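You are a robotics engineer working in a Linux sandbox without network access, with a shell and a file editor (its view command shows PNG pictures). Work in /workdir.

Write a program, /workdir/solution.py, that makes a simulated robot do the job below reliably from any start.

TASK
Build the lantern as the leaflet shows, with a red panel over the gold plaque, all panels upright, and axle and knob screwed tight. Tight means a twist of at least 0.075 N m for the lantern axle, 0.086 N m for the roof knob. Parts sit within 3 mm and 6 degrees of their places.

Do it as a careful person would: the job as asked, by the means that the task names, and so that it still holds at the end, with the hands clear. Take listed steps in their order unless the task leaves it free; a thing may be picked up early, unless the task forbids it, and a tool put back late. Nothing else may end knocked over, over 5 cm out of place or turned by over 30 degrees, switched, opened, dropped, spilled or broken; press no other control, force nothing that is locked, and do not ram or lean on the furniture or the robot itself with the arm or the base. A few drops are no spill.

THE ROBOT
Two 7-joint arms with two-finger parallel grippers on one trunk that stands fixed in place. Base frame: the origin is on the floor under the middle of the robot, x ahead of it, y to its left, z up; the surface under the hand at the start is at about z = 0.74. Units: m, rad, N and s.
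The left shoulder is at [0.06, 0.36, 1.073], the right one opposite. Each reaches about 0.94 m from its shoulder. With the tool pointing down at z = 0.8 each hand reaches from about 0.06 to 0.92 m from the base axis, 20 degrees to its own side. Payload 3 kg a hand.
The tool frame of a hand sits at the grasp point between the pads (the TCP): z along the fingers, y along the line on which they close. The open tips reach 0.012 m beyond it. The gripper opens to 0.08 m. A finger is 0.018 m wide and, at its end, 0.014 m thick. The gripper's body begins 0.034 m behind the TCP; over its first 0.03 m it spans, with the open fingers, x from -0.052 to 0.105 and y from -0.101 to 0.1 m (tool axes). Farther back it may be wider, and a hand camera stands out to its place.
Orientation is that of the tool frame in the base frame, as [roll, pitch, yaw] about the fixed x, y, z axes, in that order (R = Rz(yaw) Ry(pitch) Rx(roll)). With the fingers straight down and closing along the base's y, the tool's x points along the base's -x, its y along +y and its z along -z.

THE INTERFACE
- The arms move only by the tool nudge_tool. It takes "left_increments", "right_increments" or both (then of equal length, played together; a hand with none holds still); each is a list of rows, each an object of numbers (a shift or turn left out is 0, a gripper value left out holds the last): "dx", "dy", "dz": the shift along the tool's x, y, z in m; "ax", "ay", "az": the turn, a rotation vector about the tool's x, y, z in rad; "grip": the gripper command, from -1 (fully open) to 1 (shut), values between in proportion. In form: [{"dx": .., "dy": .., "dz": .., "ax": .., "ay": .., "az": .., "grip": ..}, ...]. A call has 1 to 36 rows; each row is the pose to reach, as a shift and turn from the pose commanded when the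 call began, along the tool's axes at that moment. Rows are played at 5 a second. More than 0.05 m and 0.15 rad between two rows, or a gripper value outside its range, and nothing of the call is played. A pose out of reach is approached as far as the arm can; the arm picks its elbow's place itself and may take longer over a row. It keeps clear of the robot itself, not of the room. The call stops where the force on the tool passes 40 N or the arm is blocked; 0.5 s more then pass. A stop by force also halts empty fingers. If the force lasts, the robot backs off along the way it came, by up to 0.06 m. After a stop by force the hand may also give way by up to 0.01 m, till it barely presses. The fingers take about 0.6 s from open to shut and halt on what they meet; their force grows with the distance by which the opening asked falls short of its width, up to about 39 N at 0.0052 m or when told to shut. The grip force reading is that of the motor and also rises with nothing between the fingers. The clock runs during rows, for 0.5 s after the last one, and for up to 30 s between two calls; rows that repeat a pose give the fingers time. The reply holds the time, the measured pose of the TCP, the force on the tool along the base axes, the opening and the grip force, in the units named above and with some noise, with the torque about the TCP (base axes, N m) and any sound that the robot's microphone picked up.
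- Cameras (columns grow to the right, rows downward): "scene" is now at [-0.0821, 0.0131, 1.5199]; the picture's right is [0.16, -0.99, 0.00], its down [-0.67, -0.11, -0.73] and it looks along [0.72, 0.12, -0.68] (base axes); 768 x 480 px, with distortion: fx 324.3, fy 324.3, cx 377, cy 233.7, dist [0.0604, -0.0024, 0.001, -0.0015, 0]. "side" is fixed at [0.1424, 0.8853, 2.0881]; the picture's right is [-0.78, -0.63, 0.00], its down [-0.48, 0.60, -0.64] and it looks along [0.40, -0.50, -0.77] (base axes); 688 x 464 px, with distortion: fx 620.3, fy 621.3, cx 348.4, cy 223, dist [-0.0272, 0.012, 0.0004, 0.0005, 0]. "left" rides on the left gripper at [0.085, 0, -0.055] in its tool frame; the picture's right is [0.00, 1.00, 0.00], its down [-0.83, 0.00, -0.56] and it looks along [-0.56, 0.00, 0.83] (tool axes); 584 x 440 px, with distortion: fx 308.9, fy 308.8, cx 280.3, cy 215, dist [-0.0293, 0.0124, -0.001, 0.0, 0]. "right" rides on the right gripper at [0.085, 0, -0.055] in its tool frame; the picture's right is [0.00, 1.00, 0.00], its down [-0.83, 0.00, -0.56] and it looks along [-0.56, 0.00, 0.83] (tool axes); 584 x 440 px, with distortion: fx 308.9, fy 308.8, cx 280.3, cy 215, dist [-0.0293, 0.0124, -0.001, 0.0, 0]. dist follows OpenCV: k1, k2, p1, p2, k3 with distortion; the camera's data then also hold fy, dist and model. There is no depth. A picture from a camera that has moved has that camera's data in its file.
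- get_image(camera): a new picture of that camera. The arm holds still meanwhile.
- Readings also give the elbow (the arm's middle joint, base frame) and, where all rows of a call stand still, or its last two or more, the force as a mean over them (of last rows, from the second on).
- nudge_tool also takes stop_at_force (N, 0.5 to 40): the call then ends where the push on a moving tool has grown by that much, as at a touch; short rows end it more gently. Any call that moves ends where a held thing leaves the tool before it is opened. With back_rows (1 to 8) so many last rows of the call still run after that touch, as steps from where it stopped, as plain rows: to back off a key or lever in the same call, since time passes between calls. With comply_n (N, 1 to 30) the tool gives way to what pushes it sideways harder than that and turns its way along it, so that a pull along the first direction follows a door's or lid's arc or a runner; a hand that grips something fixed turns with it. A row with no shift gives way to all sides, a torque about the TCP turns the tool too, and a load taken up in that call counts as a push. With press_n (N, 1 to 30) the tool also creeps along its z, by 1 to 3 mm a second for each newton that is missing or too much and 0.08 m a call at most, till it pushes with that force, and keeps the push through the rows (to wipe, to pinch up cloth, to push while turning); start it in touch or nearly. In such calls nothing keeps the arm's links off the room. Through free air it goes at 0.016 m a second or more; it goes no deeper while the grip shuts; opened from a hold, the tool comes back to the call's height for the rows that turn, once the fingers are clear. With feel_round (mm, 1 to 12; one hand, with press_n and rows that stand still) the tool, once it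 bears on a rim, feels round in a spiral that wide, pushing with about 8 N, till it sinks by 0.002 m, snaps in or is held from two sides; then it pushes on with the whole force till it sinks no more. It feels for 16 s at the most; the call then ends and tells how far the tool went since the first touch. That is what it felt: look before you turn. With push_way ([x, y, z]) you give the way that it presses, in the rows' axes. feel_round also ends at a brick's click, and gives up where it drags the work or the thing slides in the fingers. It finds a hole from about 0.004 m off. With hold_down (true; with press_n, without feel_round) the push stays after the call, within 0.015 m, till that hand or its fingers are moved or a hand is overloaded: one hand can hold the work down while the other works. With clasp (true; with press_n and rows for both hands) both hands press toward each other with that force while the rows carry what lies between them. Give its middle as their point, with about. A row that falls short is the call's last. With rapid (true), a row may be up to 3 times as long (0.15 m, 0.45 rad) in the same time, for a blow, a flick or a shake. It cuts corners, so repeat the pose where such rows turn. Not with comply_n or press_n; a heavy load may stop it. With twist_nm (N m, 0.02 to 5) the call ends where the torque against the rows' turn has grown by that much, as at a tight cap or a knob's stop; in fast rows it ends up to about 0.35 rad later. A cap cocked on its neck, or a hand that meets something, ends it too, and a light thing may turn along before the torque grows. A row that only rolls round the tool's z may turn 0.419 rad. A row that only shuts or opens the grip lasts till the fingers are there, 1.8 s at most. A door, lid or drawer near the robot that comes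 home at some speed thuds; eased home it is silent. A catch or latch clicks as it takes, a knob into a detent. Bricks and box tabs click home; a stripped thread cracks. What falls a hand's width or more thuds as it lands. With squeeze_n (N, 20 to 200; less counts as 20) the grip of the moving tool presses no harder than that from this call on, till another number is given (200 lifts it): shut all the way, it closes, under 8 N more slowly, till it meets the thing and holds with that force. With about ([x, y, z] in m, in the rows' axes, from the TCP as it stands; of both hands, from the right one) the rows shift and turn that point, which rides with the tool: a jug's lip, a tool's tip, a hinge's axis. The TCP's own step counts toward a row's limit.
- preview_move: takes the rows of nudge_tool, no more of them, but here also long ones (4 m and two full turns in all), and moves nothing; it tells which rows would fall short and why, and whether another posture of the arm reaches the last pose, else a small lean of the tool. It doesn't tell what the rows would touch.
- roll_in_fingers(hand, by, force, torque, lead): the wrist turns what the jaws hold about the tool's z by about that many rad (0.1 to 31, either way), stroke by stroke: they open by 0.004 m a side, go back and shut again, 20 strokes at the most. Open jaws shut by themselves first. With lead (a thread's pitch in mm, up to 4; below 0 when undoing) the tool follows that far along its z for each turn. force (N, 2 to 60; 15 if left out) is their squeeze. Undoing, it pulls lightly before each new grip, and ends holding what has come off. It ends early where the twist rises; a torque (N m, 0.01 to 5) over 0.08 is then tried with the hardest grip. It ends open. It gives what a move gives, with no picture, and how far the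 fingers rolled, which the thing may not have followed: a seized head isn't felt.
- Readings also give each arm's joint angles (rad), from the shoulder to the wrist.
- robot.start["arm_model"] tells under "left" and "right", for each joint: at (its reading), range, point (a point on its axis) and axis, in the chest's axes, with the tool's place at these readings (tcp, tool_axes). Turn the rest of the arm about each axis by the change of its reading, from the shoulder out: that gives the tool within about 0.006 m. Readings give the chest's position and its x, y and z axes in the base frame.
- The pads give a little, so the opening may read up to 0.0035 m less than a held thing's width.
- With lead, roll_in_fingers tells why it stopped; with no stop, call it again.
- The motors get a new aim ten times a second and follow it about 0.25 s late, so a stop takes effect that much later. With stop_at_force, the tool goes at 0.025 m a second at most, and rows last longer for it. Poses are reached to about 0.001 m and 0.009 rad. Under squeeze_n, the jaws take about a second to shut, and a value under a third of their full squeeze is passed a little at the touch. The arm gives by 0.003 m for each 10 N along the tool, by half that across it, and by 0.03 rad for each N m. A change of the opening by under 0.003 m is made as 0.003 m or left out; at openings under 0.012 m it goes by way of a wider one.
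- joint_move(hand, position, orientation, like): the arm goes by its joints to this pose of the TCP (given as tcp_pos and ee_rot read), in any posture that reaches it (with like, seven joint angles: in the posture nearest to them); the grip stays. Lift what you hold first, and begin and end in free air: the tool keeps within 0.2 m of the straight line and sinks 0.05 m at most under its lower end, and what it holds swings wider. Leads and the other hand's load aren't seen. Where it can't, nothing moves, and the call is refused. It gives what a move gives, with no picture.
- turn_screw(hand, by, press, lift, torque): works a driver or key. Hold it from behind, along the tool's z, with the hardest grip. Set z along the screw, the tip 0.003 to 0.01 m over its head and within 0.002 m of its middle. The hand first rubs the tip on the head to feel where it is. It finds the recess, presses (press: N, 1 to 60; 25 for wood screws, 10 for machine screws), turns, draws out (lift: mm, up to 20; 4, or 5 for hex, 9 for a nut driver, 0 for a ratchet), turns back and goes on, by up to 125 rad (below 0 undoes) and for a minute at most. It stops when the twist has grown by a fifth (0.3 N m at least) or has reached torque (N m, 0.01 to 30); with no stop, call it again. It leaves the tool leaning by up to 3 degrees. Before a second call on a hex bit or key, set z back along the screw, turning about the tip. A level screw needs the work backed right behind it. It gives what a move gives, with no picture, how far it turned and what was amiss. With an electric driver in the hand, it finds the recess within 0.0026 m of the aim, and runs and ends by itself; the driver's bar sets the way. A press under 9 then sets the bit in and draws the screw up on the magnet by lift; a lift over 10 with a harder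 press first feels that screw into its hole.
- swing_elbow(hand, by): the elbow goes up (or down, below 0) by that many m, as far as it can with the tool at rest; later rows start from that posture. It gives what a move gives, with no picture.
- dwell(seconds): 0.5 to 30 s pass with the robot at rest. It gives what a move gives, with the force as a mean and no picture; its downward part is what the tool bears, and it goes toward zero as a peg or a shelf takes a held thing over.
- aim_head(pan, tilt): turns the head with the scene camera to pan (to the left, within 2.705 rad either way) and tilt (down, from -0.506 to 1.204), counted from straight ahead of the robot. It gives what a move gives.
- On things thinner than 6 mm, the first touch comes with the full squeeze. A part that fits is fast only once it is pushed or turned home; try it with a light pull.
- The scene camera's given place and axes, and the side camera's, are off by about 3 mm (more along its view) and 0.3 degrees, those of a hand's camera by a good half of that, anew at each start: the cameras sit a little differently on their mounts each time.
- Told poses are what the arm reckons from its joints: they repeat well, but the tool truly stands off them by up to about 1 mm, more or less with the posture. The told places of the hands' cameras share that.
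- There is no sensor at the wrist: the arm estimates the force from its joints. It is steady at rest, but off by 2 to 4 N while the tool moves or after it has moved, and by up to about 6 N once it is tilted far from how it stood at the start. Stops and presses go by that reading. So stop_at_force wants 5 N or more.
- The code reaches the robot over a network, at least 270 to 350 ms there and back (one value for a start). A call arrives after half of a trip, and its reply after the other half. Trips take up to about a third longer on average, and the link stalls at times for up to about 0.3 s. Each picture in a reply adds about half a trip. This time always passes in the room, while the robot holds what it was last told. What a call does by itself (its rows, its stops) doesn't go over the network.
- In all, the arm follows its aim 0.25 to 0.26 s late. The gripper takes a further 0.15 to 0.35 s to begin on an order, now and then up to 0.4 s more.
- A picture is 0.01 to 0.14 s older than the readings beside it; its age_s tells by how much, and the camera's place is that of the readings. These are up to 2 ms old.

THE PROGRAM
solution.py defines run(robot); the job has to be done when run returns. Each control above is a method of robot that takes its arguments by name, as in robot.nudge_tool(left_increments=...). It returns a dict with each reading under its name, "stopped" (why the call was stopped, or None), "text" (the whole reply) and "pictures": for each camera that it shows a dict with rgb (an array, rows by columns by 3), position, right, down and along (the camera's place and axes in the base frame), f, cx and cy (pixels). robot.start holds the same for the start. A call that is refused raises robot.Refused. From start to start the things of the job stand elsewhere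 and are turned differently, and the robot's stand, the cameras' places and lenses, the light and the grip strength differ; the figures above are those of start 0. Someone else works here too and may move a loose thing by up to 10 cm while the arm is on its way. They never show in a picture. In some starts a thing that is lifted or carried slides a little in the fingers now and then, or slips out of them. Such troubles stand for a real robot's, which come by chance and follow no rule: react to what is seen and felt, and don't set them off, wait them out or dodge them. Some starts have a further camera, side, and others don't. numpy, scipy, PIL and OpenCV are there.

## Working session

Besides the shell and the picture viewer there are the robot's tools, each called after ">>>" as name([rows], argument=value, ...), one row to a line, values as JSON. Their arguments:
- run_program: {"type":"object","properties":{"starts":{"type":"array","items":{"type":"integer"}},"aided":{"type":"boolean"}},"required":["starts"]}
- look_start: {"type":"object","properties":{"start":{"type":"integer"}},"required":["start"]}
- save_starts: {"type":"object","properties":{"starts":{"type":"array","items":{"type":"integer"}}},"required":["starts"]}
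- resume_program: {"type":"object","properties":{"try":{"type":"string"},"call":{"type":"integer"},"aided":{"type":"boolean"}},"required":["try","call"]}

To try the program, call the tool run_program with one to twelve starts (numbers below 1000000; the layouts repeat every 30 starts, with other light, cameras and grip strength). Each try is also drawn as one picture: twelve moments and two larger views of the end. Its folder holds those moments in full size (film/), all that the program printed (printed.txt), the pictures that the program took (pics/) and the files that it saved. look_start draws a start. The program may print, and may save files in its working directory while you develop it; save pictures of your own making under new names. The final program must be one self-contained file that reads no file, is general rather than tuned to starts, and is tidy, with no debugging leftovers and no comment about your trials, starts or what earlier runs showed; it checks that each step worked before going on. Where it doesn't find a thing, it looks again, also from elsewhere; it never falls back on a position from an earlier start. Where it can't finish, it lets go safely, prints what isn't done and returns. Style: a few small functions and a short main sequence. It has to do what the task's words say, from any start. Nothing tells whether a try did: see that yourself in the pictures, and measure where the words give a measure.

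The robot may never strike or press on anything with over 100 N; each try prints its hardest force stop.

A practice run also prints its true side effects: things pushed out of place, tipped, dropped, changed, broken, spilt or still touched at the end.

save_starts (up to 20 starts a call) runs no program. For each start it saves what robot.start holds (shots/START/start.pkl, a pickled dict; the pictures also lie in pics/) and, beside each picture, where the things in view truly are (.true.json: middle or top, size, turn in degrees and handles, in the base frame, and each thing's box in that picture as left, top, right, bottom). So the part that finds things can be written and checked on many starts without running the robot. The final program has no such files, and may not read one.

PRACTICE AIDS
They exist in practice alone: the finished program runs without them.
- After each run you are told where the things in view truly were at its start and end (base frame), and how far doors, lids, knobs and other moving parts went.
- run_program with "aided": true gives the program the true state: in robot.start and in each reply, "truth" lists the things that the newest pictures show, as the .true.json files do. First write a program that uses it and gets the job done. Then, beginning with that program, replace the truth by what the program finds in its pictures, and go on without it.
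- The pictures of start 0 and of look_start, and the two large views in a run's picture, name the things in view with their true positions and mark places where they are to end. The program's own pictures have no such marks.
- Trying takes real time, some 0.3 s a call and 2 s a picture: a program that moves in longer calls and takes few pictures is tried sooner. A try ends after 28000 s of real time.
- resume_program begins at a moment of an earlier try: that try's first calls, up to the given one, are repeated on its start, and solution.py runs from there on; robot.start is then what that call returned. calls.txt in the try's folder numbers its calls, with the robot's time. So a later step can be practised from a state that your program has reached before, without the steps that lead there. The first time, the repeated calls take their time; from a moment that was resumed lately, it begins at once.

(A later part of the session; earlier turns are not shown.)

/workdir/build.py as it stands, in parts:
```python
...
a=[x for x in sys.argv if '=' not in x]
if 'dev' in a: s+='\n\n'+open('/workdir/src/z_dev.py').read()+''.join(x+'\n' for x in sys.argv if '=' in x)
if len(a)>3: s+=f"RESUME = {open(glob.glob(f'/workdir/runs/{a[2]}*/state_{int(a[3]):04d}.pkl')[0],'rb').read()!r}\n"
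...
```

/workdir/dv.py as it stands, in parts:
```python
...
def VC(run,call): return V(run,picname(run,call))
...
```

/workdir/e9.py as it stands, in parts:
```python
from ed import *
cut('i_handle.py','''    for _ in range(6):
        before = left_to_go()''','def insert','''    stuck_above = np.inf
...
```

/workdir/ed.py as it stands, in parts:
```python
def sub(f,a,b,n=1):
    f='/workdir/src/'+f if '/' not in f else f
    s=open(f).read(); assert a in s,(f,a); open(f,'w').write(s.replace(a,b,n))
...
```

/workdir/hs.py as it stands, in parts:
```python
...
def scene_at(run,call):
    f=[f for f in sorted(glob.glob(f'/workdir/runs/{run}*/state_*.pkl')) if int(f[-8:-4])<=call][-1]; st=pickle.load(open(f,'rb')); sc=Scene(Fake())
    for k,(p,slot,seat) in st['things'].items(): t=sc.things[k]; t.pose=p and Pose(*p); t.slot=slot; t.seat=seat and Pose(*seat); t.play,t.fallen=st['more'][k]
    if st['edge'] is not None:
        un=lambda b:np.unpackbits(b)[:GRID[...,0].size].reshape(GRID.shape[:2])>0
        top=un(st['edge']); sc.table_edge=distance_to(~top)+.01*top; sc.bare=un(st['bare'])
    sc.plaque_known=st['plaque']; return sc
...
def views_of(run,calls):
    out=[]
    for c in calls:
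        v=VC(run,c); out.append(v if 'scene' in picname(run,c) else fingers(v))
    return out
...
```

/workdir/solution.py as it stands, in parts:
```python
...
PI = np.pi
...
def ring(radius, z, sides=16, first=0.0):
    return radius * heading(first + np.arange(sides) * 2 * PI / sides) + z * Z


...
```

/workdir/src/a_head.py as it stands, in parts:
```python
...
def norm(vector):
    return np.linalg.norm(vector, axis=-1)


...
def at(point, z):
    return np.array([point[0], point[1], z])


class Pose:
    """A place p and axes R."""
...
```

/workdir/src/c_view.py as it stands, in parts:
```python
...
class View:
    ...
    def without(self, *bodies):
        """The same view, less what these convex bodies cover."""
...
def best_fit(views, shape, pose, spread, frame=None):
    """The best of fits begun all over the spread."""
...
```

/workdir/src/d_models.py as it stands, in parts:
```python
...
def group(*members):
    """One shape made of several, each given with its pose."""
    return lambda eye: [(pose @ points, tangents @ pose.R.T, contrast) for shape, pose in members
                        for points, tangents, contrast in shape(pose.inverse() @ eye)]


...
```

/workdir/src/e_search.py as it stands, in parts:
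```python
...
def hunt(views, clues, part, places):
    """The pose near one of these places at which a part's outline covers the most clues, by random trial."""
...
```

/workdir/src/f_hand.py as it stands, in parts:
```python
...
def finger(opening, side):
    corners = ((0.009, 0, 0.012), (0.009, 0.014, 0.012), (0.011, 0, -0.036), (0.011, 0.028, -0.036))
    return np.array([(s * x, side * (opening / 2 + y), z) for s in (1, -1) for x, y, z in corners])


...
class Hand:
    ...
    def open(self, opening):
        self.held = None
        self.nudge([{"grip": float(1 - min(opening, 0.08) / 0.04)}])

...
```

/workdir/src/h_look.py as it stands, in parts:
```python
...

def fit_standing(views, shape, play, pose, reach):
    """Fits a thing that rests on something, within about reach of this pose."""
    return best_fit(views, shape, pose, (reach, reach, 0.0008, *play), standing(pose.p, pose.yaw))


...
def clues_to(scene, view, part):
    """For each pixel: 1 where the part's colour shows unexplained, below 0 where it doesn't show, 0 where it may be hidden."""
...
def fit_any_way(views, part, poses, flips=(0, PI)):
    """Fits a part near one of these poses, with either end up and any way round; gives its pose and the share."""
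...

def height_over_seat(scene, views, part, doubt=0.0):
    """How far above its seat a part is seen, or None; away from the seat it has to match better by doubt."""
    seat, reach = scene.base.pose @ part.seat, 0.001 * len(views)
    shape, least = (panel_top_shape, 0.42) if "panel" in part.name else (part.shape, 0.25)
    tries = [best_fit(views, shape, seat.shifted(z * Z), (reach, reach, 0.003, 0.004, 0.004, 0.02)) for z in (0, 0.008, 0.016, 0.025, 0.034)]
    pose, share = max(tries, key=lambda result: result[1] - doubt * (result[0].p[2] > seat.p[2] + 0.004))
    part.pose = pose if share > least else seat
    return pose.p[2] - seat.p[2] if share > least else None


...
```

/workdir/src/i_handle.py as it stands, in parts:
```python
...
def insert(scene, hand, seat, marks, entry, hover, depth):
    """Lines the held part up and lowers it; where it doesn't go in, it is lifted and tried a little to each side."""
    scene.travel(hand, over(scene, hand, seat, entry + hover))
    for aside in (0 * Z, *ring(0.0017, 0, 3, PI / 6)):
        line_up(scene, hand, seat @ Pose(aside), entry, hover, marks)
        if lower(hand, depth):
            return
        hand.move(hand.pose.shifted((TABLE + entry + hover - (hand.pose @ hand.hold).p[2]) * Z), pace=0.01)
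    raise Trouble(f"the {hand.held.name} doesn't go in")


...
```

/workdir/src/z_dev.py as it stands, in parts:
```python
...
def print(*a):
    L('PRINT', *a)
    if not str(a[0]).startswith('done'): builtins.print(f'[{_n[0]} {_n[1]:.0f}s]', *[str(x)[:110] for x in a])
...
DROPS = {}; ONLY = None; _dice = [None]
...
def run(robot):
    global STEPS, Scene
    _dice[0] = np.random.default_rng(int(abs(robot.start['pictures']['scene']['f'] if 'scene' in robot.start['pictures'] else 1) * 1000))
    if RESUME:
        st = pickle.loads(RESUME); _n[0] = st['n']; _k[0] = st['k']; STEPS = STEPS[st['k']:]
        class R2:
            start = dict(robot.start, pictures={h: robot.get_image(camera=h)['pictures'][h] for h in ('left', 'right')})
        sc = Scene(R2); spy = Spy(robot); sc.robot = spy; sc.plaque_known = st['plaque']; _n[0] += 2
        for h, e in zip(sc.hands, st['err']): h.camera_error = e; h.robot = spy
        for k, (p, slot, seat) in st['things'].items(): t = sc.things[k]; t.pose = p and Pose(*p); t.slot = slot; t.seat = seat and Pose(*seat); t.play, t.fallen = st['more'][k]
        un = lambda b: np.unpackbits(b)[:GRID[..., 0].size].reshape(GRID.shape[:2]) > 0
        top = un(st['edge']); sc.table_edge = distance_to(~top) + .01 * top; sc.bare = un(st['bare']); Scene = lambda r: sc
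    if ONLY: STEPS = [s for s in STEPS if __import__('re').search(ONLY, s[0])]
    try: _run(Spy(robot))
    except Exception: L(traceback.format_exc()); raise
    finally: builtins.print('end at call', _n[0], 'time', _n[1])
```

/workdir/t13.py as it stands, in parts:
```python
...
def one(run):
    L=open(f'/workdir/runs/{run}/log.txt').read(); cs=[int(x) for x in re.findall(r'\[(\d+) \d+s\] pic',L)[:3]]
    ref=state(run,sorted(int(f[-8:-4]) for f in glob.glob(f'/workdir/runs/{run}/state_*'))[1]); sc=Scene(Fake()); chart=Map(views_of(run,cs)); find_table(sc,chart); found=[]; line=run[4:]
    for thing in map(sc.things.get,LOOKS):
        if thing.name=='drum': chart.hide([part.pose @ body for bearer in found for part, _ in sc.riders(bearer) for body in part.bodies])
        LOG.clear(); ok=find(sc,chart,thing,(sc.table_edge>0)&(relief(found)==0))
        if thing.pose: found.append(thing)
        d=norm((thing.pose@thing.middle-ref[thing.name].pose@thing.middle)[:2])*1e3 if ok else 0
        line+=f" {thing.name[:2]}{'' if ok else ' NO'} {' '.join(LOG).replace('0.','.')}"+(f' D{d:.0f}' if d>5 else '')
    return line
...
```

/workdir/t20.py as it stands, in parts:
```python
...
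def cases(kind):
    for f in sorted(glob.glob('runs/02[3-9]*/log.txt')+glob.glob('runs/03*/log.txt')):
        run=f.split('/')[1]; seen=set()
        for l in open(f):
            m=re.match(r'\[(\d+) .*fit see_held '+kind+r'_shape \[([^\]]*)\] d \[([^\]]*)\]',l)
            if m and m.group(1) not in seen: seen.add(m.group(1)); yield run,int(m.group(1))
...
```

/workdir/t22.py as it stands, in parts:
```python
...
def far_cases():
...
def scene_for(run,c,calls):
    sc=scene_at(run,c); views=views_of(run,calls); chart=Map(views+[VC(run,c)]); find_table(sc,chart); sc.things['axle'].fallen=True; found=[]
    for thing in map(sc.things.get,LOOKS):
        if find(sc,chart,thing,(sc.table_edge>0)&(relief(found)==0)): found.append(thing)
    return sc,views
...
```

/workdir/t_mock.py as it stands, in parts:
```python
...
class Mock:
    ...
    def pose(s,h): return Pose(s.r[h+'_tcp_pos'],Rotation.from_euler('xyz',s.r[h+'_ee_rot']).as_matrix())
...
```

```bash
cd /workdir && cat > t28.py <<'E'
from hs import *
def cases():
    for f in sorted(glob.glob('runs/02[3-9]*/log.txt')+glob.glob('runs/03*/log.txt')):
        run=f.split('/')[1]; seen=set(); pics=[]
        for l in open(f):
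            if m:=re.match(r'\[(\d+) \d+s\] pic',l): pics.append(int(m.group(1)))
            m=re.match(r'\[(\d+) .*fit (height_over_seat|fit_standing|fit_axle) axle_shape \[([^\]]*)\] d \[([^\]]*)\].*share (.*)',l)
            if m and m.group(1) not in seen:
                seen.add(m.group(1)); p,d=(np.array(m.group(k).split(),float) for k in(3,4)); yield run,m.group(2),pics[-2:] if m.group(2)!='fit_standing' else pics[-1:],p-d/1e3,d,float(m.group(5))
def one(x):
    run,kind,pics,p,d,s=x; sc=scene_at(run,pics[-1]); ax=sc.things['axle']; ax.pose=Pose(p); views=[]
    for c in pics:
        v=VC(run,c); views.append(v.without(*[v.tool@finger(.05 if kind!='fit_standing' else .0255,k) for k in(1,-1)]))
    if kind=='height_over_seat':
        sc.base.pose=Pose(at(p,.74)); ax.seat=Pose(.022*Z); h=height_over_seat(sc,views,ax); return run,kind,pics,d,s,'None' if h is None else '%.1f'%(h*1e3)
    P,s2=fit_standing(views,ax.shape,ax.play,ax.pose,.004) if kind=='fit_standing' else best_fit(views,ax.shape,ax.pose,(0.006, 0.006, 0.003, 0.01, 0.01, 0))
    return run,kind,pics,d,s,'%s %.2f'%(((P.p-p)*1e3).round(1),s2)
from multiprocessing import Pool
R=Pool(4).map(one,list(cases()))
for run in dict.fromkeys(r[0] for r in R):
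    print(run[9:],'H',*['%.1f>%s'%(r[3][2],r[5]) for r in R if r[0]==run and r[1]=='height_over_seat'],'| S',*['%.1f/%+.2f'%(norm((r[3]-np.array(r[5][1:r[5].index(']')].split(),float))[:2]),float(r[5].split()[-1])-r[4]) for r in R if r[0]==run and r[1]!='height_over_seat'])
E
time python t28.py
```

```text
multiprocessing.pool.RemoteTraceback: 
"""
Traceback (most recent call last):
  File "/workdir/t28.py", line 11, in one
    run,kind,pics,p,d,s=x; sc=scene_at(run,pics[-1]); ax=sc.things['axle']; ax.pose=Pose(p); views=[]
                              ~~~~~~~~^^^^^^^^^^^^^^
  File "/workdir/hs.py", line 7, in scene_at
    for k,(p,slot,seat) in st['things'].items(): t=sc.things[k]; t.pose=p and Pose(*p); t.slot=slot; t.seat=seat and Pose(*seat); t.play,t.fallen=st['more'][k]
                           ~~^^^^^^^^^^
TypeError: tuple indices must be integers or slices, not str
"""

The above exception was the direct cause of the following exception:

Traceback (most recent call last):
  File "/workdir/t28.py", line 19, in <module>
    R=Pool(4).map(one,list(cases()))
TypeError: tuple indices must be integers or slices, not str

real	0m18.921s
user	0m35.034s
sys	0m0.687s
```

```bash
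cd /workdir && sed -i 's/sc=scene_at(run,pics\[-1\]); ax/sc=Scene(Fake()); ax/' t28.py && time python t28.py
```

```text
36 H 2.0>28.5 -0.1>0.3 0.8>1.0 -0.7>0.1 | S 0.6/-0.07 1.6/+0.00
48 H 2.6>3.0 -3.2>4.6 3.8>0.1 -1.1>-0.2 | S 1.3/-0.01 1.1/-0.03
49 H 2.1>27.1 -0.5>4.4 4.8>-4.7 2.2>14.8 -0.4>-3.6 -1.2>0.7 2.4>-1.2 1.9>2.0 -2.8>-2.3 | S 0.7/-0.05 0.5/+0.02 0.3/+0.10 1.2/+0.10
37 H 1.9>2.5 -0.5>-0.1 -0.7>-0.3 | S 0.6/-0.09 1.6/+0.02
51 H 2.0>2.5 -0.5>0.1 -1.3>-0.6 | S 0.7/-0.07 1.4/-0.07
55 H 2.5>2.9 0.7>0.5 0.0>-0.4 | S 0.4/-0.01 0.4/-0.03
60 H | S 0.6/-0.17 1.4/+0.12
61 H | S 0.5/-0.01 0.3/+0.00
62 H | S 0.6/-0.10 1.0/-0.03
63 H | S 0.5/-0.02 0.8/-0.03
65 H | S 0.9/-0.10 2.5/+0.00
68 H | S 0.5/-0.07 0.8/+0.04
69 H | S 0.9/-0.05 0.6/+0.00
102 H 2.6>-9.1 | S 5.6/-0.11 6.8/+0.16
76 H 2.3>2.1 -0.8>-0.2 -0.6>-0.6 | S 0.2/+0.02 0.8/-0.12
79 H 2.9>2.8 0.8>0.2 0.2>-0.4 | S 0.4/-0.08 1.3/+0.06
90 H 2.9>2.8 0.4>0.6 -0.4>-0.3 | S 0.3/-0.13 0.5/+0.01
106 H 3.5>3.2 1.1>1.4 0.4>0.4 | S 0.7/-0.04 0.5/-0.08 0.2/+0.06
109 H 2.6>1.8 0.4>-0.4 -0.2>0.1 | S 0.6/-0.03 0.4/+0.03 0.3/+0.10
120 H 1.7>2.6 -1.1>-0.1 1.1>-0.4 | S 0.7/-0.05 0.8/-0.03 2.4/+0.12
132 H 2.6>2.3 -0.4>-1.1 -0.3>-0.6 | S 0.4/-0.01 1.7/+0.03 0.1/+0.03
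107 H | S 0.7/+0.05 0.8/-0.01
117 H | S 1.1/+0.00 0.3/+0.00 2.1/-0.07 1.0/+0.18 7.7/+0.07 9.2/+0.08 3.9/-0.37 1.0/-0.67 4.2/-0.19 4.6/-0.28
91 H 1.3>2.1 -1.7>-0.4 -0.9>-0.8 | S 0.5/-0.01 1.1/+0.00 1.4/+0.01 0.9/+0.01 0.8/+0.14
98 H | S 0.3/+0.01 1.1/-0.08 0.4/-0.05 2.6/+0.03 5.5/-0.05 3.4/+0.00 5.7/-0.06 2.4/-0.01 3.5/-0.01 5.8/+0.16 5.2/+0.04 3.5/+0.07 7.9/-0.01 1.6/-0.05
real	0m33.576s
user	1m5.065s
sys	0m1.109s
```

```bash
cd /workdir && ls runs | grep -E "start(36|49|102)$"; W=170 ./l 028_start102 160 200 'axle|PRINT|see_l|pic' ; W=150 ./l $(ls runs | grep start36$| tail -1) 60 80 'axle|PRINT|see_l'; grep "pic " runs/*start36/log.txt | awk '{print substr($1,2)}' | tr '\n' ' ' | cut -c1-150
```

```text
023_start36
023_start49
028_start102
[162 394s] PRINT done: bringing the base within reach
[162 394s] plan axle left [0 0 .168] .0075 twists -.05 .04 stretch .460 .591 cost .1 .0 lean .00 [.6289 -.0034 .764] .0s
[162 394s] > take axle left
[165 405s] fit st axle [.5887 .2016 .7602] d [7.3 -2.5 .2] [0 1 0] share .77
[167 409s] fit st axle [.5891 .2013 .7601] d [.5 -.4 -.1] [-3 1 1] share .60
[170 417s] fit see_held axle [.6295 -.0035 .788] d [.4 .3 -2.5] [0 -4 0] share .56
[170 417s] fit see_held axle [.6255 -.0014 .7907] d [-3.5 2.4 .2] [6 10 0] share .59
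[170 417s] fit see_lantern base [.6294 -.0012 .7404] d [.5 2.2 .4] [0 0 -1] share .93
[178 462s] > screw axle
[182 468s] fit height_over_seat axle [.6251 -.0014 .7646] d [-4.3 -.2 2.6] [0 -2 0] share .51
[182 468s] fit height_over_seat axle [.625 -.0013 .7697] d [-4.3 -.1 -.3] [0 -2 0] share .49
[182 468s] fit height_over_seat axle [.6251 -.0014 .7787] d [-4.3 -.2 .7] [0 -2 0] share .47
[182 468s] fit height_over_seat axle [.625 -.0013 .7845] d [-4.4 -.2 -2.5] [1 -2 0] share .44
[182 468s] fit height_over_seat axle [.625 -.0014 .7963] d [-4.4 -.2 .3] [0 -1 0] share .42
[183 472s] PRINT trouble: the left hand stopped in row 8 (left hand): the force on the tool passed its limit at 44 N (the readings are from after the stop); the commanded
[61 117s] fit see_held axle [.6325 .0002 .7909] d [-.9 .4 -.3] [1 5 0] share .72
[61 117s] fit see_held axle [.6291 .0029 .7909] d [-4.4 3.1 -.3] [16 24 0] share .75
[61 117s] fit see_lantern base [.6344 .0019 .741] d [1.2 1.6 .3] [0 0 0] share .94
[67 123s] fit height_over_seat axle [.6342 .0016 .765] d [-.2 -.2 2] [0 0 0] share .67
[67 123s] fit height_over_seat axle [.6341 .0017 .7693] d [-.3 -.1 -.7] [-1 0 0] share .61
[67 123s] fit height_over_seat axle [.6343 .0018 .7767] d [-.1 -.1 -.3] [0 0 0] share .63
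[70 192s] fit height_over_seat axle [.634 .0019 .7629] d [-.4 .1 -.1] [0 2 0] share .67
[70 192s] fit height_over_seat axle [.6341 .002 .7693] d [-.3 .2 -.7] [0 1 0] share .67
[70 192s] fit height_over_seat axle [.6341 .0019 .7783] d [-.3 0 1.3] [0 1 0] share .71
[73 212s] fit height_over_seat axle [.6344 .0014 .7637] d [0 -.5 .8] [1 0 0] share .69
[73 212s] fit height_over_seat axle [.6347 .0012 .7641] d [.2 -.6 -5.9] [1 1 0] share .69
[73 212s] fit height_over_seat axle [.6346 .0012 .773] d [.2 -.6 -4] [1 1 0] share .59
[76 229s] fit height_over_seat axle [.6352 .0019 .7623] d [.8 .1 -.7] [0 4 0] share .69
[76 229s] fit height_over_seat axle [.6353 .002 .7696] d [.9 .2 -.4] [-1 4 0] share .69
[76 229s] fit height_over_seat axle [.6353 .0021 .7741] d [.9 .2 -2.9] [-1 4 0] share .68
[77 231s] PRINT done: axle
[80 240s] PRINT trouble: the lamp isnt seen where it was
3 4 5 8 10 14 19 21 25 30 32 34 39 48 49 50 53 55 61 67 70 73 76 80 84 85 86 89 91 97 103 107 108 109 
```

```bash
cd /workdir && cat > t29.py <<'E'
from t22 import *
def one(x):
    run,c,far,calls,guess=x; sc,_=scene_for(run,c,far); part=sc.things['axle']; views=views_of(run,calls); part.pose=Pose(guess)@Pose(-part.middle)
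    o=hunt(views,[clues_to(sc,v,part) for v in views],part,(part.pose@part.middle)[None]); P,s=fit_any_way(views,part,[o,part.pose])
    return run[9:],calls,(o@part.middle).round(3),(P@part.middle).round(4),P.R[:,2].round(2),round(s,2)
from multiprocessing import Pool
F={(r[9:],c):(r,c,p) for r,c,p in far_cases()}
J=[F['117',194]+(cs,(.518,.143,.771)) for cs in((197,199,202),(204,206,209),(231,233,236),(238,240,243),(267,269,272),(303,305,308),(310,312,315))]
J+=[F['117',132]+((135,137,139),(.586,.172,.834)),F['91',73]+((82,84,86),(.574,.137,.83)),F['98',65]+((71,73,75),(.663,.224,.83)),F['98',99]+((105,107,110),(.663,.224,.83)),F['107',137]+((140,),(1,-.24,.83))]
for r in Pool(4).map(one,J): print(*r)
E
grep "pic " runs/031_start91/log.txt | awk '{print substr($1,2)}' | tr '\n' ' ' | cut -c1-150; time python t29.py
```

```text
3 4 5 8 10 14 19 22 24 30 39 40 41 47 49 63 64 67 68 71 72 73 76 78 81 83 86 88 90 94 100 108 116 118 120 122 127 129 134 136 139 140 141 144 146 160 multiprocessing.pool.RemoteTraceback: 
"""
Traceback (most recent call last):
  File "/workdir/t29.py", line 3, in one
    run,c,far,calls,guess=x; sc,_=scene_for(run,c,far); part=sc.things['axle']; views=views_of(run,calls); part.pose=Pose(guess)@Pose(-part.middle)
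                                                                                      ~~~~~~~~^^^^^^^^^^^
  File "/workdir/hs.py", line 16, in views_of
    v=VC(run,c); out.append(v if 'scene' in picname(run,c) else fingers(v))
  File "/workdir/dv.py", line 82, in VC
    def VC(run,call): return V(run,picname(run,call))
                                   ~~~~~~~^^^^^^^^^^
  File "/workdir/dv.py", line 81, in picname
    return fs[len(fs)-len(calls)+calls.index(call)]
                                 ~~~~~~~~~~~^^^^^^
ValueError: 82 is not in list
"""

The above exception was the direct cause of the following exception:

Traceback (most recent call last):
  File "/workdir/t29.py", line 10, in <module>
    for r in Pool(4).map(one,J): print(*r)
             ~~~~~~~~~~~^^^^^^^
ValueError: 82 is not in list

real	1m7.551s
user	2m11.109s
sys	0m0.930s
```

```bash
cd /workdir && sed -i 's/(82,84,86)/(81,83,86)/' t29.py; time python t29.py
```

```text
117 (197, 199, 202) [0.518 0.143 0.761] [0.5206 0.1427 0.7666] [-0.59  0.81 -0.05] 0.58
117 (204, 206, 209) [0.519 0.142 0.764] [0.5217 0.1402 0.7654] [-0.61  0.79 -0.08] 0.69
117 (231, 233, 236) [0.518 0.144 0.761] [0.5207 0.1428 0.7664] [-0.59  0.8  -0.04] 0.62
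117 (238, 240, 243) [0.52  0.142 0.764] [0.5212 0.1407 0.7665] [-0.6   0.79 -0.08] 0.76
117 (267, 269, 272) [0.518 0.143 0.762] [0.5207 0.1427 0.7664] [-0.59  0.81 -0.05] 0.57
117 (303, 305, 308) [0.519 0.143 0.767] [0.5214 0.1404 0.7666] [-0.61  0.79 -0.07] 0.84
117 (310, 312, 315) [0.519 0.143 0.764] [0.5206 0.1411 0.7656] [-0.6   0.79 -0.1 ] 0.62
117 (135, 137, 139) [0.587 0.171 0.834] [0.5862 0.1737 0.8312] [-0.   -0.01  1.  ] 0.59
91 (81, 83, 86) [0.579 0.119 0.852] [0.5791 0.1238 0.8528] [0.   0.01 1.  ] 0.62
98 (71, 73, 75) [0.658 0.224 0.834] [0.6628 0.224  0.8294] [-0.04 -0.03  1.  ] 0.43
98 (105, 107, 110) [0.674 0.233 0.832] [0.6663 0.2263 0.8258] [-0.03  0.01  1.  ] 0.32
107 (140,) [ 0.989 -0.261  0.834] [ 0.9924 -0.2618  0.841 ] [-0.12 -0.02 -0.99] 0.62
real	1m9.193s
user	2m15.827s
sys	0m0.802s
```

```bash
cd /workdir && python - <<'E'
from ed import *
sub('i_handle.py','for aside in (0 * Z, *ring(0.0017, 0, 3, PI / 6)):','for aside in (0 * Z, 0 * Z, *ring(0.0014, 0, 3, PI / 6)):')
sub('i_handle.py','it is lifted and tried a little to each side.','it is lifted and tried anew, then a little to each side.')
sub('z_dev.py','''    if RESUME:
''','''    for k in DROPS: DROPS[k] = int(DROPS[k] + _dice[0].random())
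    builtins.print('drops', DROPS)
    if RESUME:
''')
E
(time python t_mock.py 0 0 19 12 2 5 7 9 26) 2>&1 | tail -12; cp -r src src_v9; python build.py dev "DROPS={'axle':.7,'post':.5,'panel':.5,'roof':1,'knob':1}" "MISS={'post':[(3,0),(0,0),(0,0),(0,-3)],'panel':[(3.5,0),(0,0),(0,0),(0,3)],'roof':[(3,0)],'knob':[(0,3)]}"; tail -5 solution.py
```

```text
0 calls 212 pics 101 sim time 784 cpu 21 drops 0 drags 1
19 calls 238 pics 109 sim time 864 cpu 27 drops 0 drags 2
12 calls 217 pics 101 sim time 784 cpu 23 drops 0 drags 1
2 calls 220 pics 101 sim time 797 cpu 24 drops 0 drags 1
5 calls 217 pics 101 sim time 805 cpu 24 drops 0 drags 1
7 calls 223 pics 105 sim time 796 cpu 23 drops 0 drags 1
9 calls 234 pics 108 sim time 839 cpu 25 drops 0 drags 1
26 calls 234 pics 108 sim time 841 cpu 25 drops 0 drags 1

real	3m16.251s
user	3m15.989s
sys	0m0.600s
1729 lines
    try: _run(Spy(robot))
    except Exception: L(traceback.format_exc()); raise
    finally: builtins.print('end at call', _n[0], 'time', _n[1])
DROPS={'axle':.7,'post':.5,'panel':.5,'roof':1,'knob':1}
MISS={'post':[(3,0),(0,0),(0,0),(0,-3)],'panel':[(3.5,0),(0,0),(0,0),(0,3)],'roof':[(3,0)],'knob':[(0,3)]}
```

>>> run_program(starts=[150,139,162,152], aided=true)

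```text
start 150: the program ran to its end; ended at 1615 s after 583 calls; force stops 2, the hardest at 40 N; side effects: none; picture: runs/032_start150/film.png
truly, at the start (base frame, m): lantern base middle [0.862, 0.076, 0.759], turned -101.0 degrees; ring lamp middle [0.609, 0.21, 0.75], turned -122.0 degrees; carp drum middle [0.669, 0.007, 0.775], turned 178.0 degrees; grooved post middle [0.662, 0.505, 0.817], turned 0.0 degrees; grooved post middle [0.662, 0.43, 0.817], turned 0.0 degrees; grooved post middle [0.662, 0.355, 0.817], turned 0.0 degrees; grooved post middle [0.728, 0.505, 0.817], turned 0.0 degrees; grooved post middle [0.728, 0.43, 0.817], turned 0.0 degrees; grooved post middle [0.728, 0.355, 0.817], turned 0.0 degrees; red silk panel middle [0.67, -0.136, 0.809], turned -101.0 degrees; yellow silk panel middle [0.65, -0.244, 0.809], turned -101.0 degrees; red silk panel middle [0.721, -0.146, 0.809], turned -101.0 degrees; yellow silk panel middle [0.701, -0.254, 0.809], turned -101.0 degrees; red silk panel middle [0.772, -0.155, 0.809], turned -101.0 degrees; yellow silk panel middle [0.747, -0.263, 0.809], turned -101.0 degrees; lantern roof middle [0.949, 0.404, 0.767], turned 79.0 degrees
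truly, at the end (base frame, m): lantern base middle [0.642, 0.028, 0.759], turned -120.0 degrees; ring lamp middle [0.646, 0.026, 0.774], turned -166.0 degrees; carp drum middle [0.646, 0.026, 0.839], turned 179.0 degrees; grooved post middle [0.604, -0.048, 0.819], turned -120.0 degrees; grooved post middle [0.553, 0.021, 0.821], turned -60.0 degrees; grooved post middle [0.602, 0.12, 0.821], turned 1.0 degrees; grooved post middle [0.689, 0.1, 0.819], turned -60.0 degrees; grooved post middle [0.731, 0.026, 0.819], turned 0.0 degrees; grooved post middle [0.689, -0.048, 0.819], turned -60.0 degrees; red silk panel middle [0.592, 0.104, 0.822], turned -179.0 degrees; yellow silk panel middle [0.65, -0.244, 0.809], turned -101.0 degrees; red silk panel middle [0.61, 0.086, 0.818], turned -179.0 degrees; yellow silk panel middle [0.701, -0.254, 0.809], turned -101.0 degrees; red silk panel middle [0.773, -0.156, 0.809], turned -101.0 degrees; yellow silk panel middle [0.747, -0.263, 0.809], turned -101.0 degrees; lantern roof middle [0.949, 0.404, 0.767], turned 80.0 degrees
drops {'axle': 1, 'post': 0, 'panel': 1, 'roof': 1, 'knob': 1}
[26] DROP knob [0.871 0.344 0.82 ]
[28 75s] trouble: injected drop
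[58 169s] trouble: the left hand stopped in row 9 (left hand): the force on the tool passed its limit at 40 N (the readings are f
[73 206s] trouble: the left hand stopped in row 2 (left hand): the force on the tool passed its limit at 40 N (the readings are f
[100] DROP axle [0.674 0.29  0.79 ]
[102 278s] trouble: injected drop
[223] MISS post 1 (3, 0)
[238] MISS post 2 (0, 0)
[252] MISS post 3 (0, 0)
[265] MISS post 4 (0, -3)
[312] DROP red panel 1 [0.645 0.032 0.981]
[314 893s] trouble: injected drop
[356] MISS red panel 1 (3.5, 0)
[363] MISS red panel 1 (0, 0)
[372 1037s] trouble: the red panel 1 isn't seen in its place
[406 1131s] trouble: the red panel 1 can't be found
[440 1222s] trouble: the red panel 1 can't be found
[476 1317s] trouble: the red panel 1 can't be found
[510 1410s] trouble: the red panel 1 can't be found
[544 1504s] trouble: the red panel 1 can't be found
[581 1604s] trouble: the red panel 1 can't be found
[581 1604s] Stopped: no success in 8 tries. Not done: red panel on side 1, red panel on side 3, red panel on side 5, yellow panel on side 2, yellow panel on side 4,
end at call 583 time 1614.5

start 139: the program ran to its end; ended at 1650 s after 591 calls; force stops 0; side effects: none; picture: runs/032_start139/film.png
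truly, at the start (base frame, m): lantern base middle [0.858, 0.03, 0.759], turned -80.0 degrees; ring lamp middle [0.659, 0.127, 0.75], turned -51.0 degrees; carp drum middle [0.657, 0.033, 0.775], turned 7.0 degrees; grooved post middle [0.661, 0.454, 0.817], turned 13.0 degrees; grooved post middle [0.678, 0.381, 0.817], turned 13.0 degrees; grooved post middle [0.696, 0.308, 0.817], turned 13.0 degrees; grooved post middle [0.725, 0.469, 0.817], turned 13.0 degrees; grooved post middle [0.742, 0.396, 0.817], turned 13.0 degrees; grooved post middle [0.76, 0.323, 0.817], turned 13.0 degrees; red silk panel middle [0.727, -0.208, 0.809], turned -76.0 degrees; yellow silk panel middle [0.754, -0.315, 0.809], turned -76.0 degrees; red silk panel middle [0.777, -0.195, 0.809], turned -76.0 degrees; yellow silk panel middle [0.805, -0.302, 0.809], turned -76.0 degrees; red silk panel middle [0.828, -0.182, 0.809], turned -76.0 degrees; yellow silk panel middle [0.85, -0.29, 0.809], turned -76.0 degrees; lantern roof middle [0.947, 0.293, 0.767], turned 173.0 degrees
truly, at the end (base frame, m): lantern base middle [0.654, 0.001, 0.759], turned -82.0 degrees; ring lamp middle [0.658, 0.001, 0.774], turned -74.0 degrees; carp drum middle [0.657, 0.002, 0.839], turned -1.0 degrees; grooved post middle [0.726, 0.054, 0.819], turned 158.0 degrees; grooved post middle [0.579, 0.046, 0.822], turned -82.0 degrees; grooved post middle [0.593, -0.06, 0.821], turned -22.0 degrees; grooved post middle [0.669, -0.083, 0.819], turned -82.0 degrees; grooved post middle [0.736, -0.03, 0.819], turned -22.0 degrees; grooved post middle [0.646, 0.086, 0.819], turned -21.0 degrees; red silk panel middle [0.588, 0.0, 0.897], turned -75.0 degrees; yellow silk panel middle [0.754, -0.315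, 0.809], turned -76.0 degrees; red silk panel middle [0.777, -0.195, 0.809], turned -76.0 degrees; yellow silk panel middle [0.805, -0.302, 0.809], turned -76.0 degrees; red silk panel middle [0.83, -0.181, 0.809], turned -76.0 degrees; yellow silk panel middle [0.85, -0.29, 0.809], turned -76.0 degrees; lantern roof middle [0.947, 0.293, 0.767], turned 173.0 degrees
drops {'axle': 0, 'post': 1, 'panel': 1, 'roof': 1, 'knob': 1}
[12 29s] trouble: the drum has slipped out of the fingers
[157] DROP post 3 [0.727 0.17  0.806]
[159 509s] trouble: injected drop
[195] MISS post 2 (3, 0)
[210] MISS post 1 (0, 0)
[224] MISS post 6 (0, 0)
[238] MISS post 5 (0, -3)
[253 751s] trouble: the post 4 has slipped out of the fingers
[331] DROP red panel 1 [ 0.594 -0.059  0.919]
[333 952s] trouble: injected drop
[369 1050s] trouble: no hand gets at the red panel 2
[403 1140s] trouble: the red panel 3 has slipped out of the fingers
[439 1241s] trouble: no hand gets at the red panel 2
[475 1336s] trouble: no hand gets at the red panel 1
[512 1435s] trouble: no hand gets at the red panel 2
[549 1533s] trouble: no hand gets at the red panel 2
[586 1632s] trouble: no hand gets at the red panel 2
[586 1632s] Stopped: no success in 8 tries. Not done: red panel on side 1, red panel on side 3, red panel on side 5, yellow panel on side 2, yellow panel on side 4,
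end at call 591 time 1649.5

start 162: the program ran to its end; ended at 4957 s after 1499 calls; force stops 0; side effects: none; picture: runs/032_start162/film.png
truly, at the start (base frame, m): lantern base middle [0.804, -0.029, 0.759], turned 89.0 degrees; ring lamp middle [0.5, 0.246, 0.75], turned -15.0 degrees; carp drum middle [0.615, -0.12, 0.775], turned 84.0 degrees; grooved post middle [0.588, 0.42, 0.817], turned -4.0 degrees; grooved post middle [0.582, 0.345, 0.817], turned -4.0 degrees; grooved post middle [0.576, 0.27, 0.817], turned -4.0 degrees; grooved post middle [0.653, 0.415, 0.817], turned -4.0 degrees; grooved post middle [0.648, 0.34, 0.817], turned -4.0 degrees; grooved post middle [0.642, 0.266, 0.817], turned -4.0 degrees; red silk panel middle [0.668, -0.298, 0.809], turned -75.0 degrees; yellow silk panel middle [0.696, -0.404, 0.809], turned -75.0 degrees; red silk panel middle [0.718, -0.285, 0.809], turned -75.0 degrees; yellow silk panel middle [0.746, -0.391, 0.809], turned -75.0 degrees; red silk panel middle [0.769, -0.272, 0.809], turned -75.0 degrees; yellow silk panel middle [0.792, -0.379, 0.809], turned -75.0 degrees; lantern roof middle [0.896, 0.302, 0.767], turned 106.0 degrees
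truly, at the end (base frame, m): lantern base middle [0.585, -0.002, 0.759], turned -33.0 degrees; ring lamp middle [0.587, 0.002, 0.774], turned -108.0 degrees; carp drum middle [0.587, 0.002, 0.839], turned 20.0 degrees; grooved post middle [0.583, -0.083, 0.819], turned -93.0 degrees; grooved post middle [0.511, -0.036, 0.819], turned -153.0 degrees; grooved post middle [0.515, 0.05, 0.82], turned -93.0 degrees; grooved post middle [0.59, 0.09, 0.82], turned -153.0 degrees; grooved post middle [0.663, 0.04, 0.819], turned -94.0 degrees; grooved post middle [0.658, -0.044, 0.82], turned -33.0 degrees; red silk panel middle [0.546, -0.06, 0.825], turned -33.0 degrees; yellow silk panel middle [0.621, -0.064, 0.826], turned -153.0 degrees; red silk panel middle [0.66, -0.003, 0.825], turned -94.0 degrees; yellow silk panel middle [0.628, 0.064, 0.826], turned -35.0 degrees; red silk panel middle [0.552, 0.07, 0.826], turned -151.0 degrees; yellow silk panel middle [0.513, 0.006, 0.826], turned -93.0 degrees; lantern roof middle [0.587, 0.002, 0.911], turned 148.0 degrees
drops {'axle': 1, 'post': 1, 'panel': 0, 'roof': 1, 'knob': 1}
[25] DROP knob [ 0.506 -0.154  0.782]
[27 55s] trouble: injected drop
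[89] DROP axle [0.624 0.011 0.792]
[91 230s] trouble: injected drop
[103 262s] trouble: the axle isn't seen in the fingers
[152 422s] trouble: the axle doesn't go in
[198 579s] trouble: the axle doesn't go in
[275 901s] trouble: the left hand met something on its way to the axle
[364] DROP post 1 [0.567 0.24  0.789]
[366 1202s] trouble: injected drop
[401] MISS post 2 (3, 0)
[411] MISS post 2 (0, 0)
[426] MISS post 3 (0, 0)
[427 1359s] trouble: the lantern isn't seen where it was
[438] MISS post 3 (0, -3)
[499 1573s] trouble: the post 4 doesn't go in
[579] MISS red panel 1 (3.5, 0)
[597] MISS red panel 2 (0, 0)
[612] MISS red panel 3 (0, 0)
[632] MISS yellow panel 1 (0, 3)
[686] DROP roof [0.892 0.181 0.797]
[688 2018s] trouble: injected drop
[720] MISS roof (3, 0)
[739] MISS knob (0, 3)
[820 2531s] trouble: the knob doesn't get tight
[916 2873s] trouble: the knob doesn't get tight
[1012 3216s] trouble: the knob doesn't get tight
[1108 3559s] trouble: the knob doesn't get tight
[1206 3906s] trouble: the knob doesn't get tight
[1302 4253s] trouble: the knob doesn't get tight
[1398 4600s] trouble: the knob doesn't get tight
[1494 4942s] trouble: the knob doesn't get tight
[1494 4942s] Stopped: no success in 8 tries. Not done: knob
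end at call 1499 time 4957.3

start 152: the program ran to its end; ended at 856 s after 288 calls; force stops 0; side effects: none; picture: runs/032_start152/film.png
truly, at the start (base frame, m): lantern base middle [0.738, -0.052, 0.759], turned -96.0 degrees; ring lamp middle [0.513, -0.254, 0.75], turned 161.0 degrees; carp drum middle [0.577, -0.139, 0.775], turned 175.0 degrees; grooved post middle [0.533, 0.356, 0.817], turned -4.0 degrees; grooved post middle [0.527, 0.282, 0.817], turned -4.0 degrees; grooved post middle [0.521, 0.207, 0.817], turned -4.0 degrees; grooved post middle [0.598, 0.351, 0.817], turned -4.0 degrees; grooved post middle [0.593, 0.276, 0.817], turned -4.0 degrees; grooved post middle [0.587, 0.202, 0.817], turned -4.0 degrees; red silk panel middle [0.587, -0.318, 0.809], turned -86.0 degrees; yellow silk panel middle [0.594, -0.428, 0.809], turned -86.0 degrees; red silk panel middle [0.639, -0.314, 0.809], turned -86.0 degrees; yellow silk panel middle [0.646, -0.424, 0.809], turned -86.0 degrees; red silk panel middle [0.691, -0.311, 0.809], turned -86.0 degrees; yellow silk panel middle [0.693, -0.421, 0.809], turned -86.0 degrees; lantern roof middle [0.871, 0.229, 0.767], turned -100.0 degrees
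truly, at the end (base frame, m): lantern base middle [0.74, -0.05, 0.759], turned -96.0 degrees; ring lamp middle [0.513, -0.254, 0.75], turned 161.0 degrees; carp drum middle [0.484, -0.362, 0.775], turned 143.0 degrees; grooved post middle [0.533, 0.356, 0.817], turned -4.0 degrees; grooved post middle [0.527, 0.282, 0.817], turned -4.0 degrees; grooved post middle [0.521, 0.207, 0.817], turned -4.0 degrees; grooved post middle [0.598, 0.351, 0.817], turned -4.0 degrees; grooved post middle [0.593, 0.276, 0.817], turned -4.0 degrees; grooved post middle [0.587, 0.202, 0.817], turned -4.0 degrees; red silk panel middle [0.587, -0.318, 0.809], turned -86.0 degrees; yellow silk panel middle [0.594, -0.428, 0.809], turned -86.0 degrees; red silk panel middle [0.639, -0.314, 0.809], turned -86.0 degrees; yellow silk panel middle [0.646, -0.424, 0.809], turned -86.0 degrees; red silk panel middle [0.691, -0.311, 0.809], turned -86.0 degrees; yellow silk panel middle [0.693, -0.421, 0.809], turned -86.0 degrees; lantern roof middle [0.871, 0.229, 0.767], turned -100.0 degrees
drops {'axle': 1, 'post': 0, 'panel': 1, 'roof': 1, 'knob': 1}
[26] DROP knob [ 0.705 -0.175  0.805]
[28 60s] trouble: injected drop
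[83 240s] trouble: no hand gets at the knob
[112 339s] trouble: the right hand met something on its way to the knob
[144 432s] trouble: the knob isn't seen where it was
[181 541s] trouble: the knob isn't seen where it was
[216 641s] trouble: the knob isn't seen where it was
[251 741s] trouble: the knob isn't seen where it was
[286 847s] trouble: the knob isn't seen where it was
[286 847s] Stopped: no success in 8 tries. Not done: bringing the base within reach, axle, finding the plaque, lamp, drum, post in socket 1, post in socket 2, post
end at call 288 time 856.1
```

```bash
cd /workdir; W=165 ./l 032_start162 715 830 'PRINT|MISS|roll|height_over|see_held|see_lan|^.[0-9]+ [0-9]+s. nudge.*(sf|press)' | awk '!/height_over/ || !(seen[$1]++>0)' | cut -c1-175 | head -60
```

```text
[720 2114s] MISS (3 0)
[721 2114s] fit see_held roof [.615 -.0039 .9647] d [0 -.1 -.3] [2 0 -2] share .65
[721 2114s] fit see_held roof [.615 -.0039 .9647] d [-.1 -.1 -.3] [2 0 -2] share .65
[725 2128s] nudge l 1 {press_n: 10 feel_round: 4} [.6146 -.0036 .9406] F [.1 1.0 .5] o .0277 22.8 q [.5 .8 .3 1.3 -.6 1.6 -.6] stopped in row 1 (left hand): it sank 
[727 2147s] nudge l 1 {press_n: 10 feel_round: 4} [.6147 .0011 .936] F [-1.3 -4.0 7.4] o .0277 22.6 q [.5 .8 .3 1.3 -.5 1.6 -.6] the left tool went since the first t
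[730 2150s] fit height_over_seat roof [.6161 -.0027 .8773] d [1.8 .5 -2.2] [-1 0 -89] share .29
[730 2150s] PRINT done: roof
[739 2179s] MISS (0 3)
[740 2179s] fit see_held knob [.6144 -.0032 .9742] d [0 -.1 -.1] [0 0 0] share .65
[740 2179s] fit see_held knob [.6144 -.0033 .9741] d [.1 -.1 -.1] [0 1 1] share .68
[740 2179s] fit see_lantern <lambda> [.6163 -.0018 .74] d [2 1.4 0] [0 0 -105] share .34
[742 2181s] fit see_held knob [.6188 -.0013 .9745] d [-.2 -.1 .2] [0 0 1] share .56
[742 2181s] fit see_held knob [.6187 -.0012 .9746] d [-.3 -.1 .2] [1 1 3] share .59
[742 2181s] fit see_lantern <lambda> [.6171 -.0021 .74] d [.8 -.3 0] [0 0 -9] share .34
[748 2193s] nudge l 1 {press_n: 10 feel_round: 4} [.6161 .0003 .9573] F [-.1 -.8 2.5] o .0249 22.8 q [.3 .5 .3 1.7 -.2 1 -.2] stopped in row 1 (left hand): it sank a
[754 2202s] fit height_over_seat knob [.6159 .0005 .9418] d [-1.2 2.6 7.8] [0 0 0] share .57
[757 2277s] [right_elbow chest position chest axes head pan tilt fingers rolled strokes truth pictures] 13.648
[757 2277s] roll_ l 0 {by: 16 force: 60 torque: .2 lead: 1.5} [.6145 .0018 .9551] F [.0 .2 1.5] o .0392 .1 q [.2 .5 .4 1.7 -.2 1 -.9] the twist at the wrist rose to 
[761 2283s] fit height_over_seat knob [.6145 -.0006 .9382] d [-2.6 1.5 4.2] [0 0 0] share .69
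[764 2305s] [right_elbow chest position chest axes head pan tilt fingers rolled strokes truth pictures] .035
[764 2305s] roll_ l 0 {by: 16 force: 60 torque: .2 lead: 1.5} [.6147 -.0005 .9543] F [1.4 -.2 -.7] o .0395 .1 q [.2 .5 .4 1.7 -.2 1 -.9] the twist at the wrist rose 
[768 2311s] fit height_over_seat knob [.6146 .0005 .9386] d [-2.4 2.6 4.6] [0 0 0] share .70
[771 2333s] [right_elbow chest position chest axes head pan tilt fingers rolled strokes truth pictures] .035
[771 2333s] roll_ l 0 {by: 16 force: 60 torque: .2 lead: 1.5} [.6153 .0009 .9544] F [1.0 -.7 -1.1] o .0406 .0 q [.2 .5 .4 1.7 -.2 1 -.9] the twist at the wrist rose 
[775 2339s] fit height_over_seat knob [.6153 .0004 .9387] d [-1.8 2.5 4.7] [0 0 1] share .58
[778 2361s] [right_elbow chest position chest axes head pan tilt fingers rolled strokes truth pictures] .297
[778 2361s] roll_ l 0 {by: 16 force: 60 torque: .2 lead: 1.5} [.6147 -.0003 .9551] F [.1 -1.0 1.8] o .0403 .0 q [.2 .5 .4 1.7 -.2 1 -1] the twist at the wrist rose t
[782 2368s] fit height_over_seat knob [.6147 0 .9381] d [-2.4 2 4.1] [0 0 0] share .62
[785 2390s] [right_elbow chest position chest axes head pan tilt fingers rolled strokes truth pictures] .297
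[785 2390s] roll_ l 0 {by: 16 force: 60 torque: .2 lead: 1.5} [.6144 .0006 .9545] F [.7 -.2 -.1] o .0406 .1 q [.2 .5 .4 1.7 -.2 1 -1] the twist at the wrist rose to 
[789 2396s] fit height_over_seat knob [.6145 .0003 .9377] d [-2.5 2.4 3.7] [0 0 0] share .57
[792 2420s] [right_elbow chest position chest axes head pan tilt fingers rolled strokes truth pictures] .471
[792 2420s] roll_ l 0 {by: 16 force: 60 torque: .2 lead: 1.5} [.6142 .0007 .9542] F [.5 -1.1 1.8] o .04 .1 q [.3 .5 .3 1.7 -.2 .9 -.2] the twist at the wrist rose to
[796 2427s] fit height_over_seat knob [.6144 -.0001 .9383] d [-2.7 2 4.3] [0 0 0] share .63
[799 2447s] [right_elbow chest position chest axes head pan tilt fingers rolled strokes truth pictures] .035
[799 2447s] roll_ l 0 {by: 16 force: 60 torque: .2 lead: 1.5} [.6146 .001 .9539] F [-.5 -.3 .9] o .0392 .1 q [.2 .5 .4 1.7 -.2 1 -.8] the twist at the wrist rose to 
[803 2453s] fit height_over_seat knob [.6146 .0001 .9382] d [-2.5 2.2 4.2] [0 0 0] share .59
[806 2475s] [right_elbow chest position chest axes head pan tilt fingers rolled strokes truth pictures] .035
[806 2475s] roll_ l 0 {by: 16 force: 60 torque: .2 lead: 1.5} [.6148 .0007 .9545] F [.9 -1.7 1.0] o .0398 .1 q [.2 .5 .4 1.7 -.2 1 -.9] the twist at the wrist rose t
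[810 2482s] fit height_over_seat knob [.6145 .0003 .9386] d [-2.6 2.4 4.6] [0 0 0] share .62
[813 2504s] [right_elbow chest position chest axes head pan tilt fingers rolled strokes truth pictures] .367
[813 2504s] roll_ l 0 {by: 16 force: 60 torque: .2 lead: 1.5} [.6141 -.0004 .9545] F [.8 -1.6 1.2] o .0398 .2 q [.2 .5 .5 1.7 -.3 1 -1.2] the twist at the wrist rose
[817 2510s] fit height_over_seat knob [.6145 .0001 .9379] d [-2.5 2.2 3.9] [0 0 0] share .64
[820 2531s] [right_elbow chest position chest axes head pan tilt fingers rolled strokes truth pictures] .035
[820 2531s] roll_ l 0 {by: 16 force: 60 torque: .2 lead: 1.5} [.6139 -.0003 .9542] F [.4 -1.4 .1] o .0389 .1 q [.2 .5 .4 1.7 -.2 1 -.8] the twist at the wrist rose t
[820 2531s] PRINT trouble: the knob doesnt get tight
```

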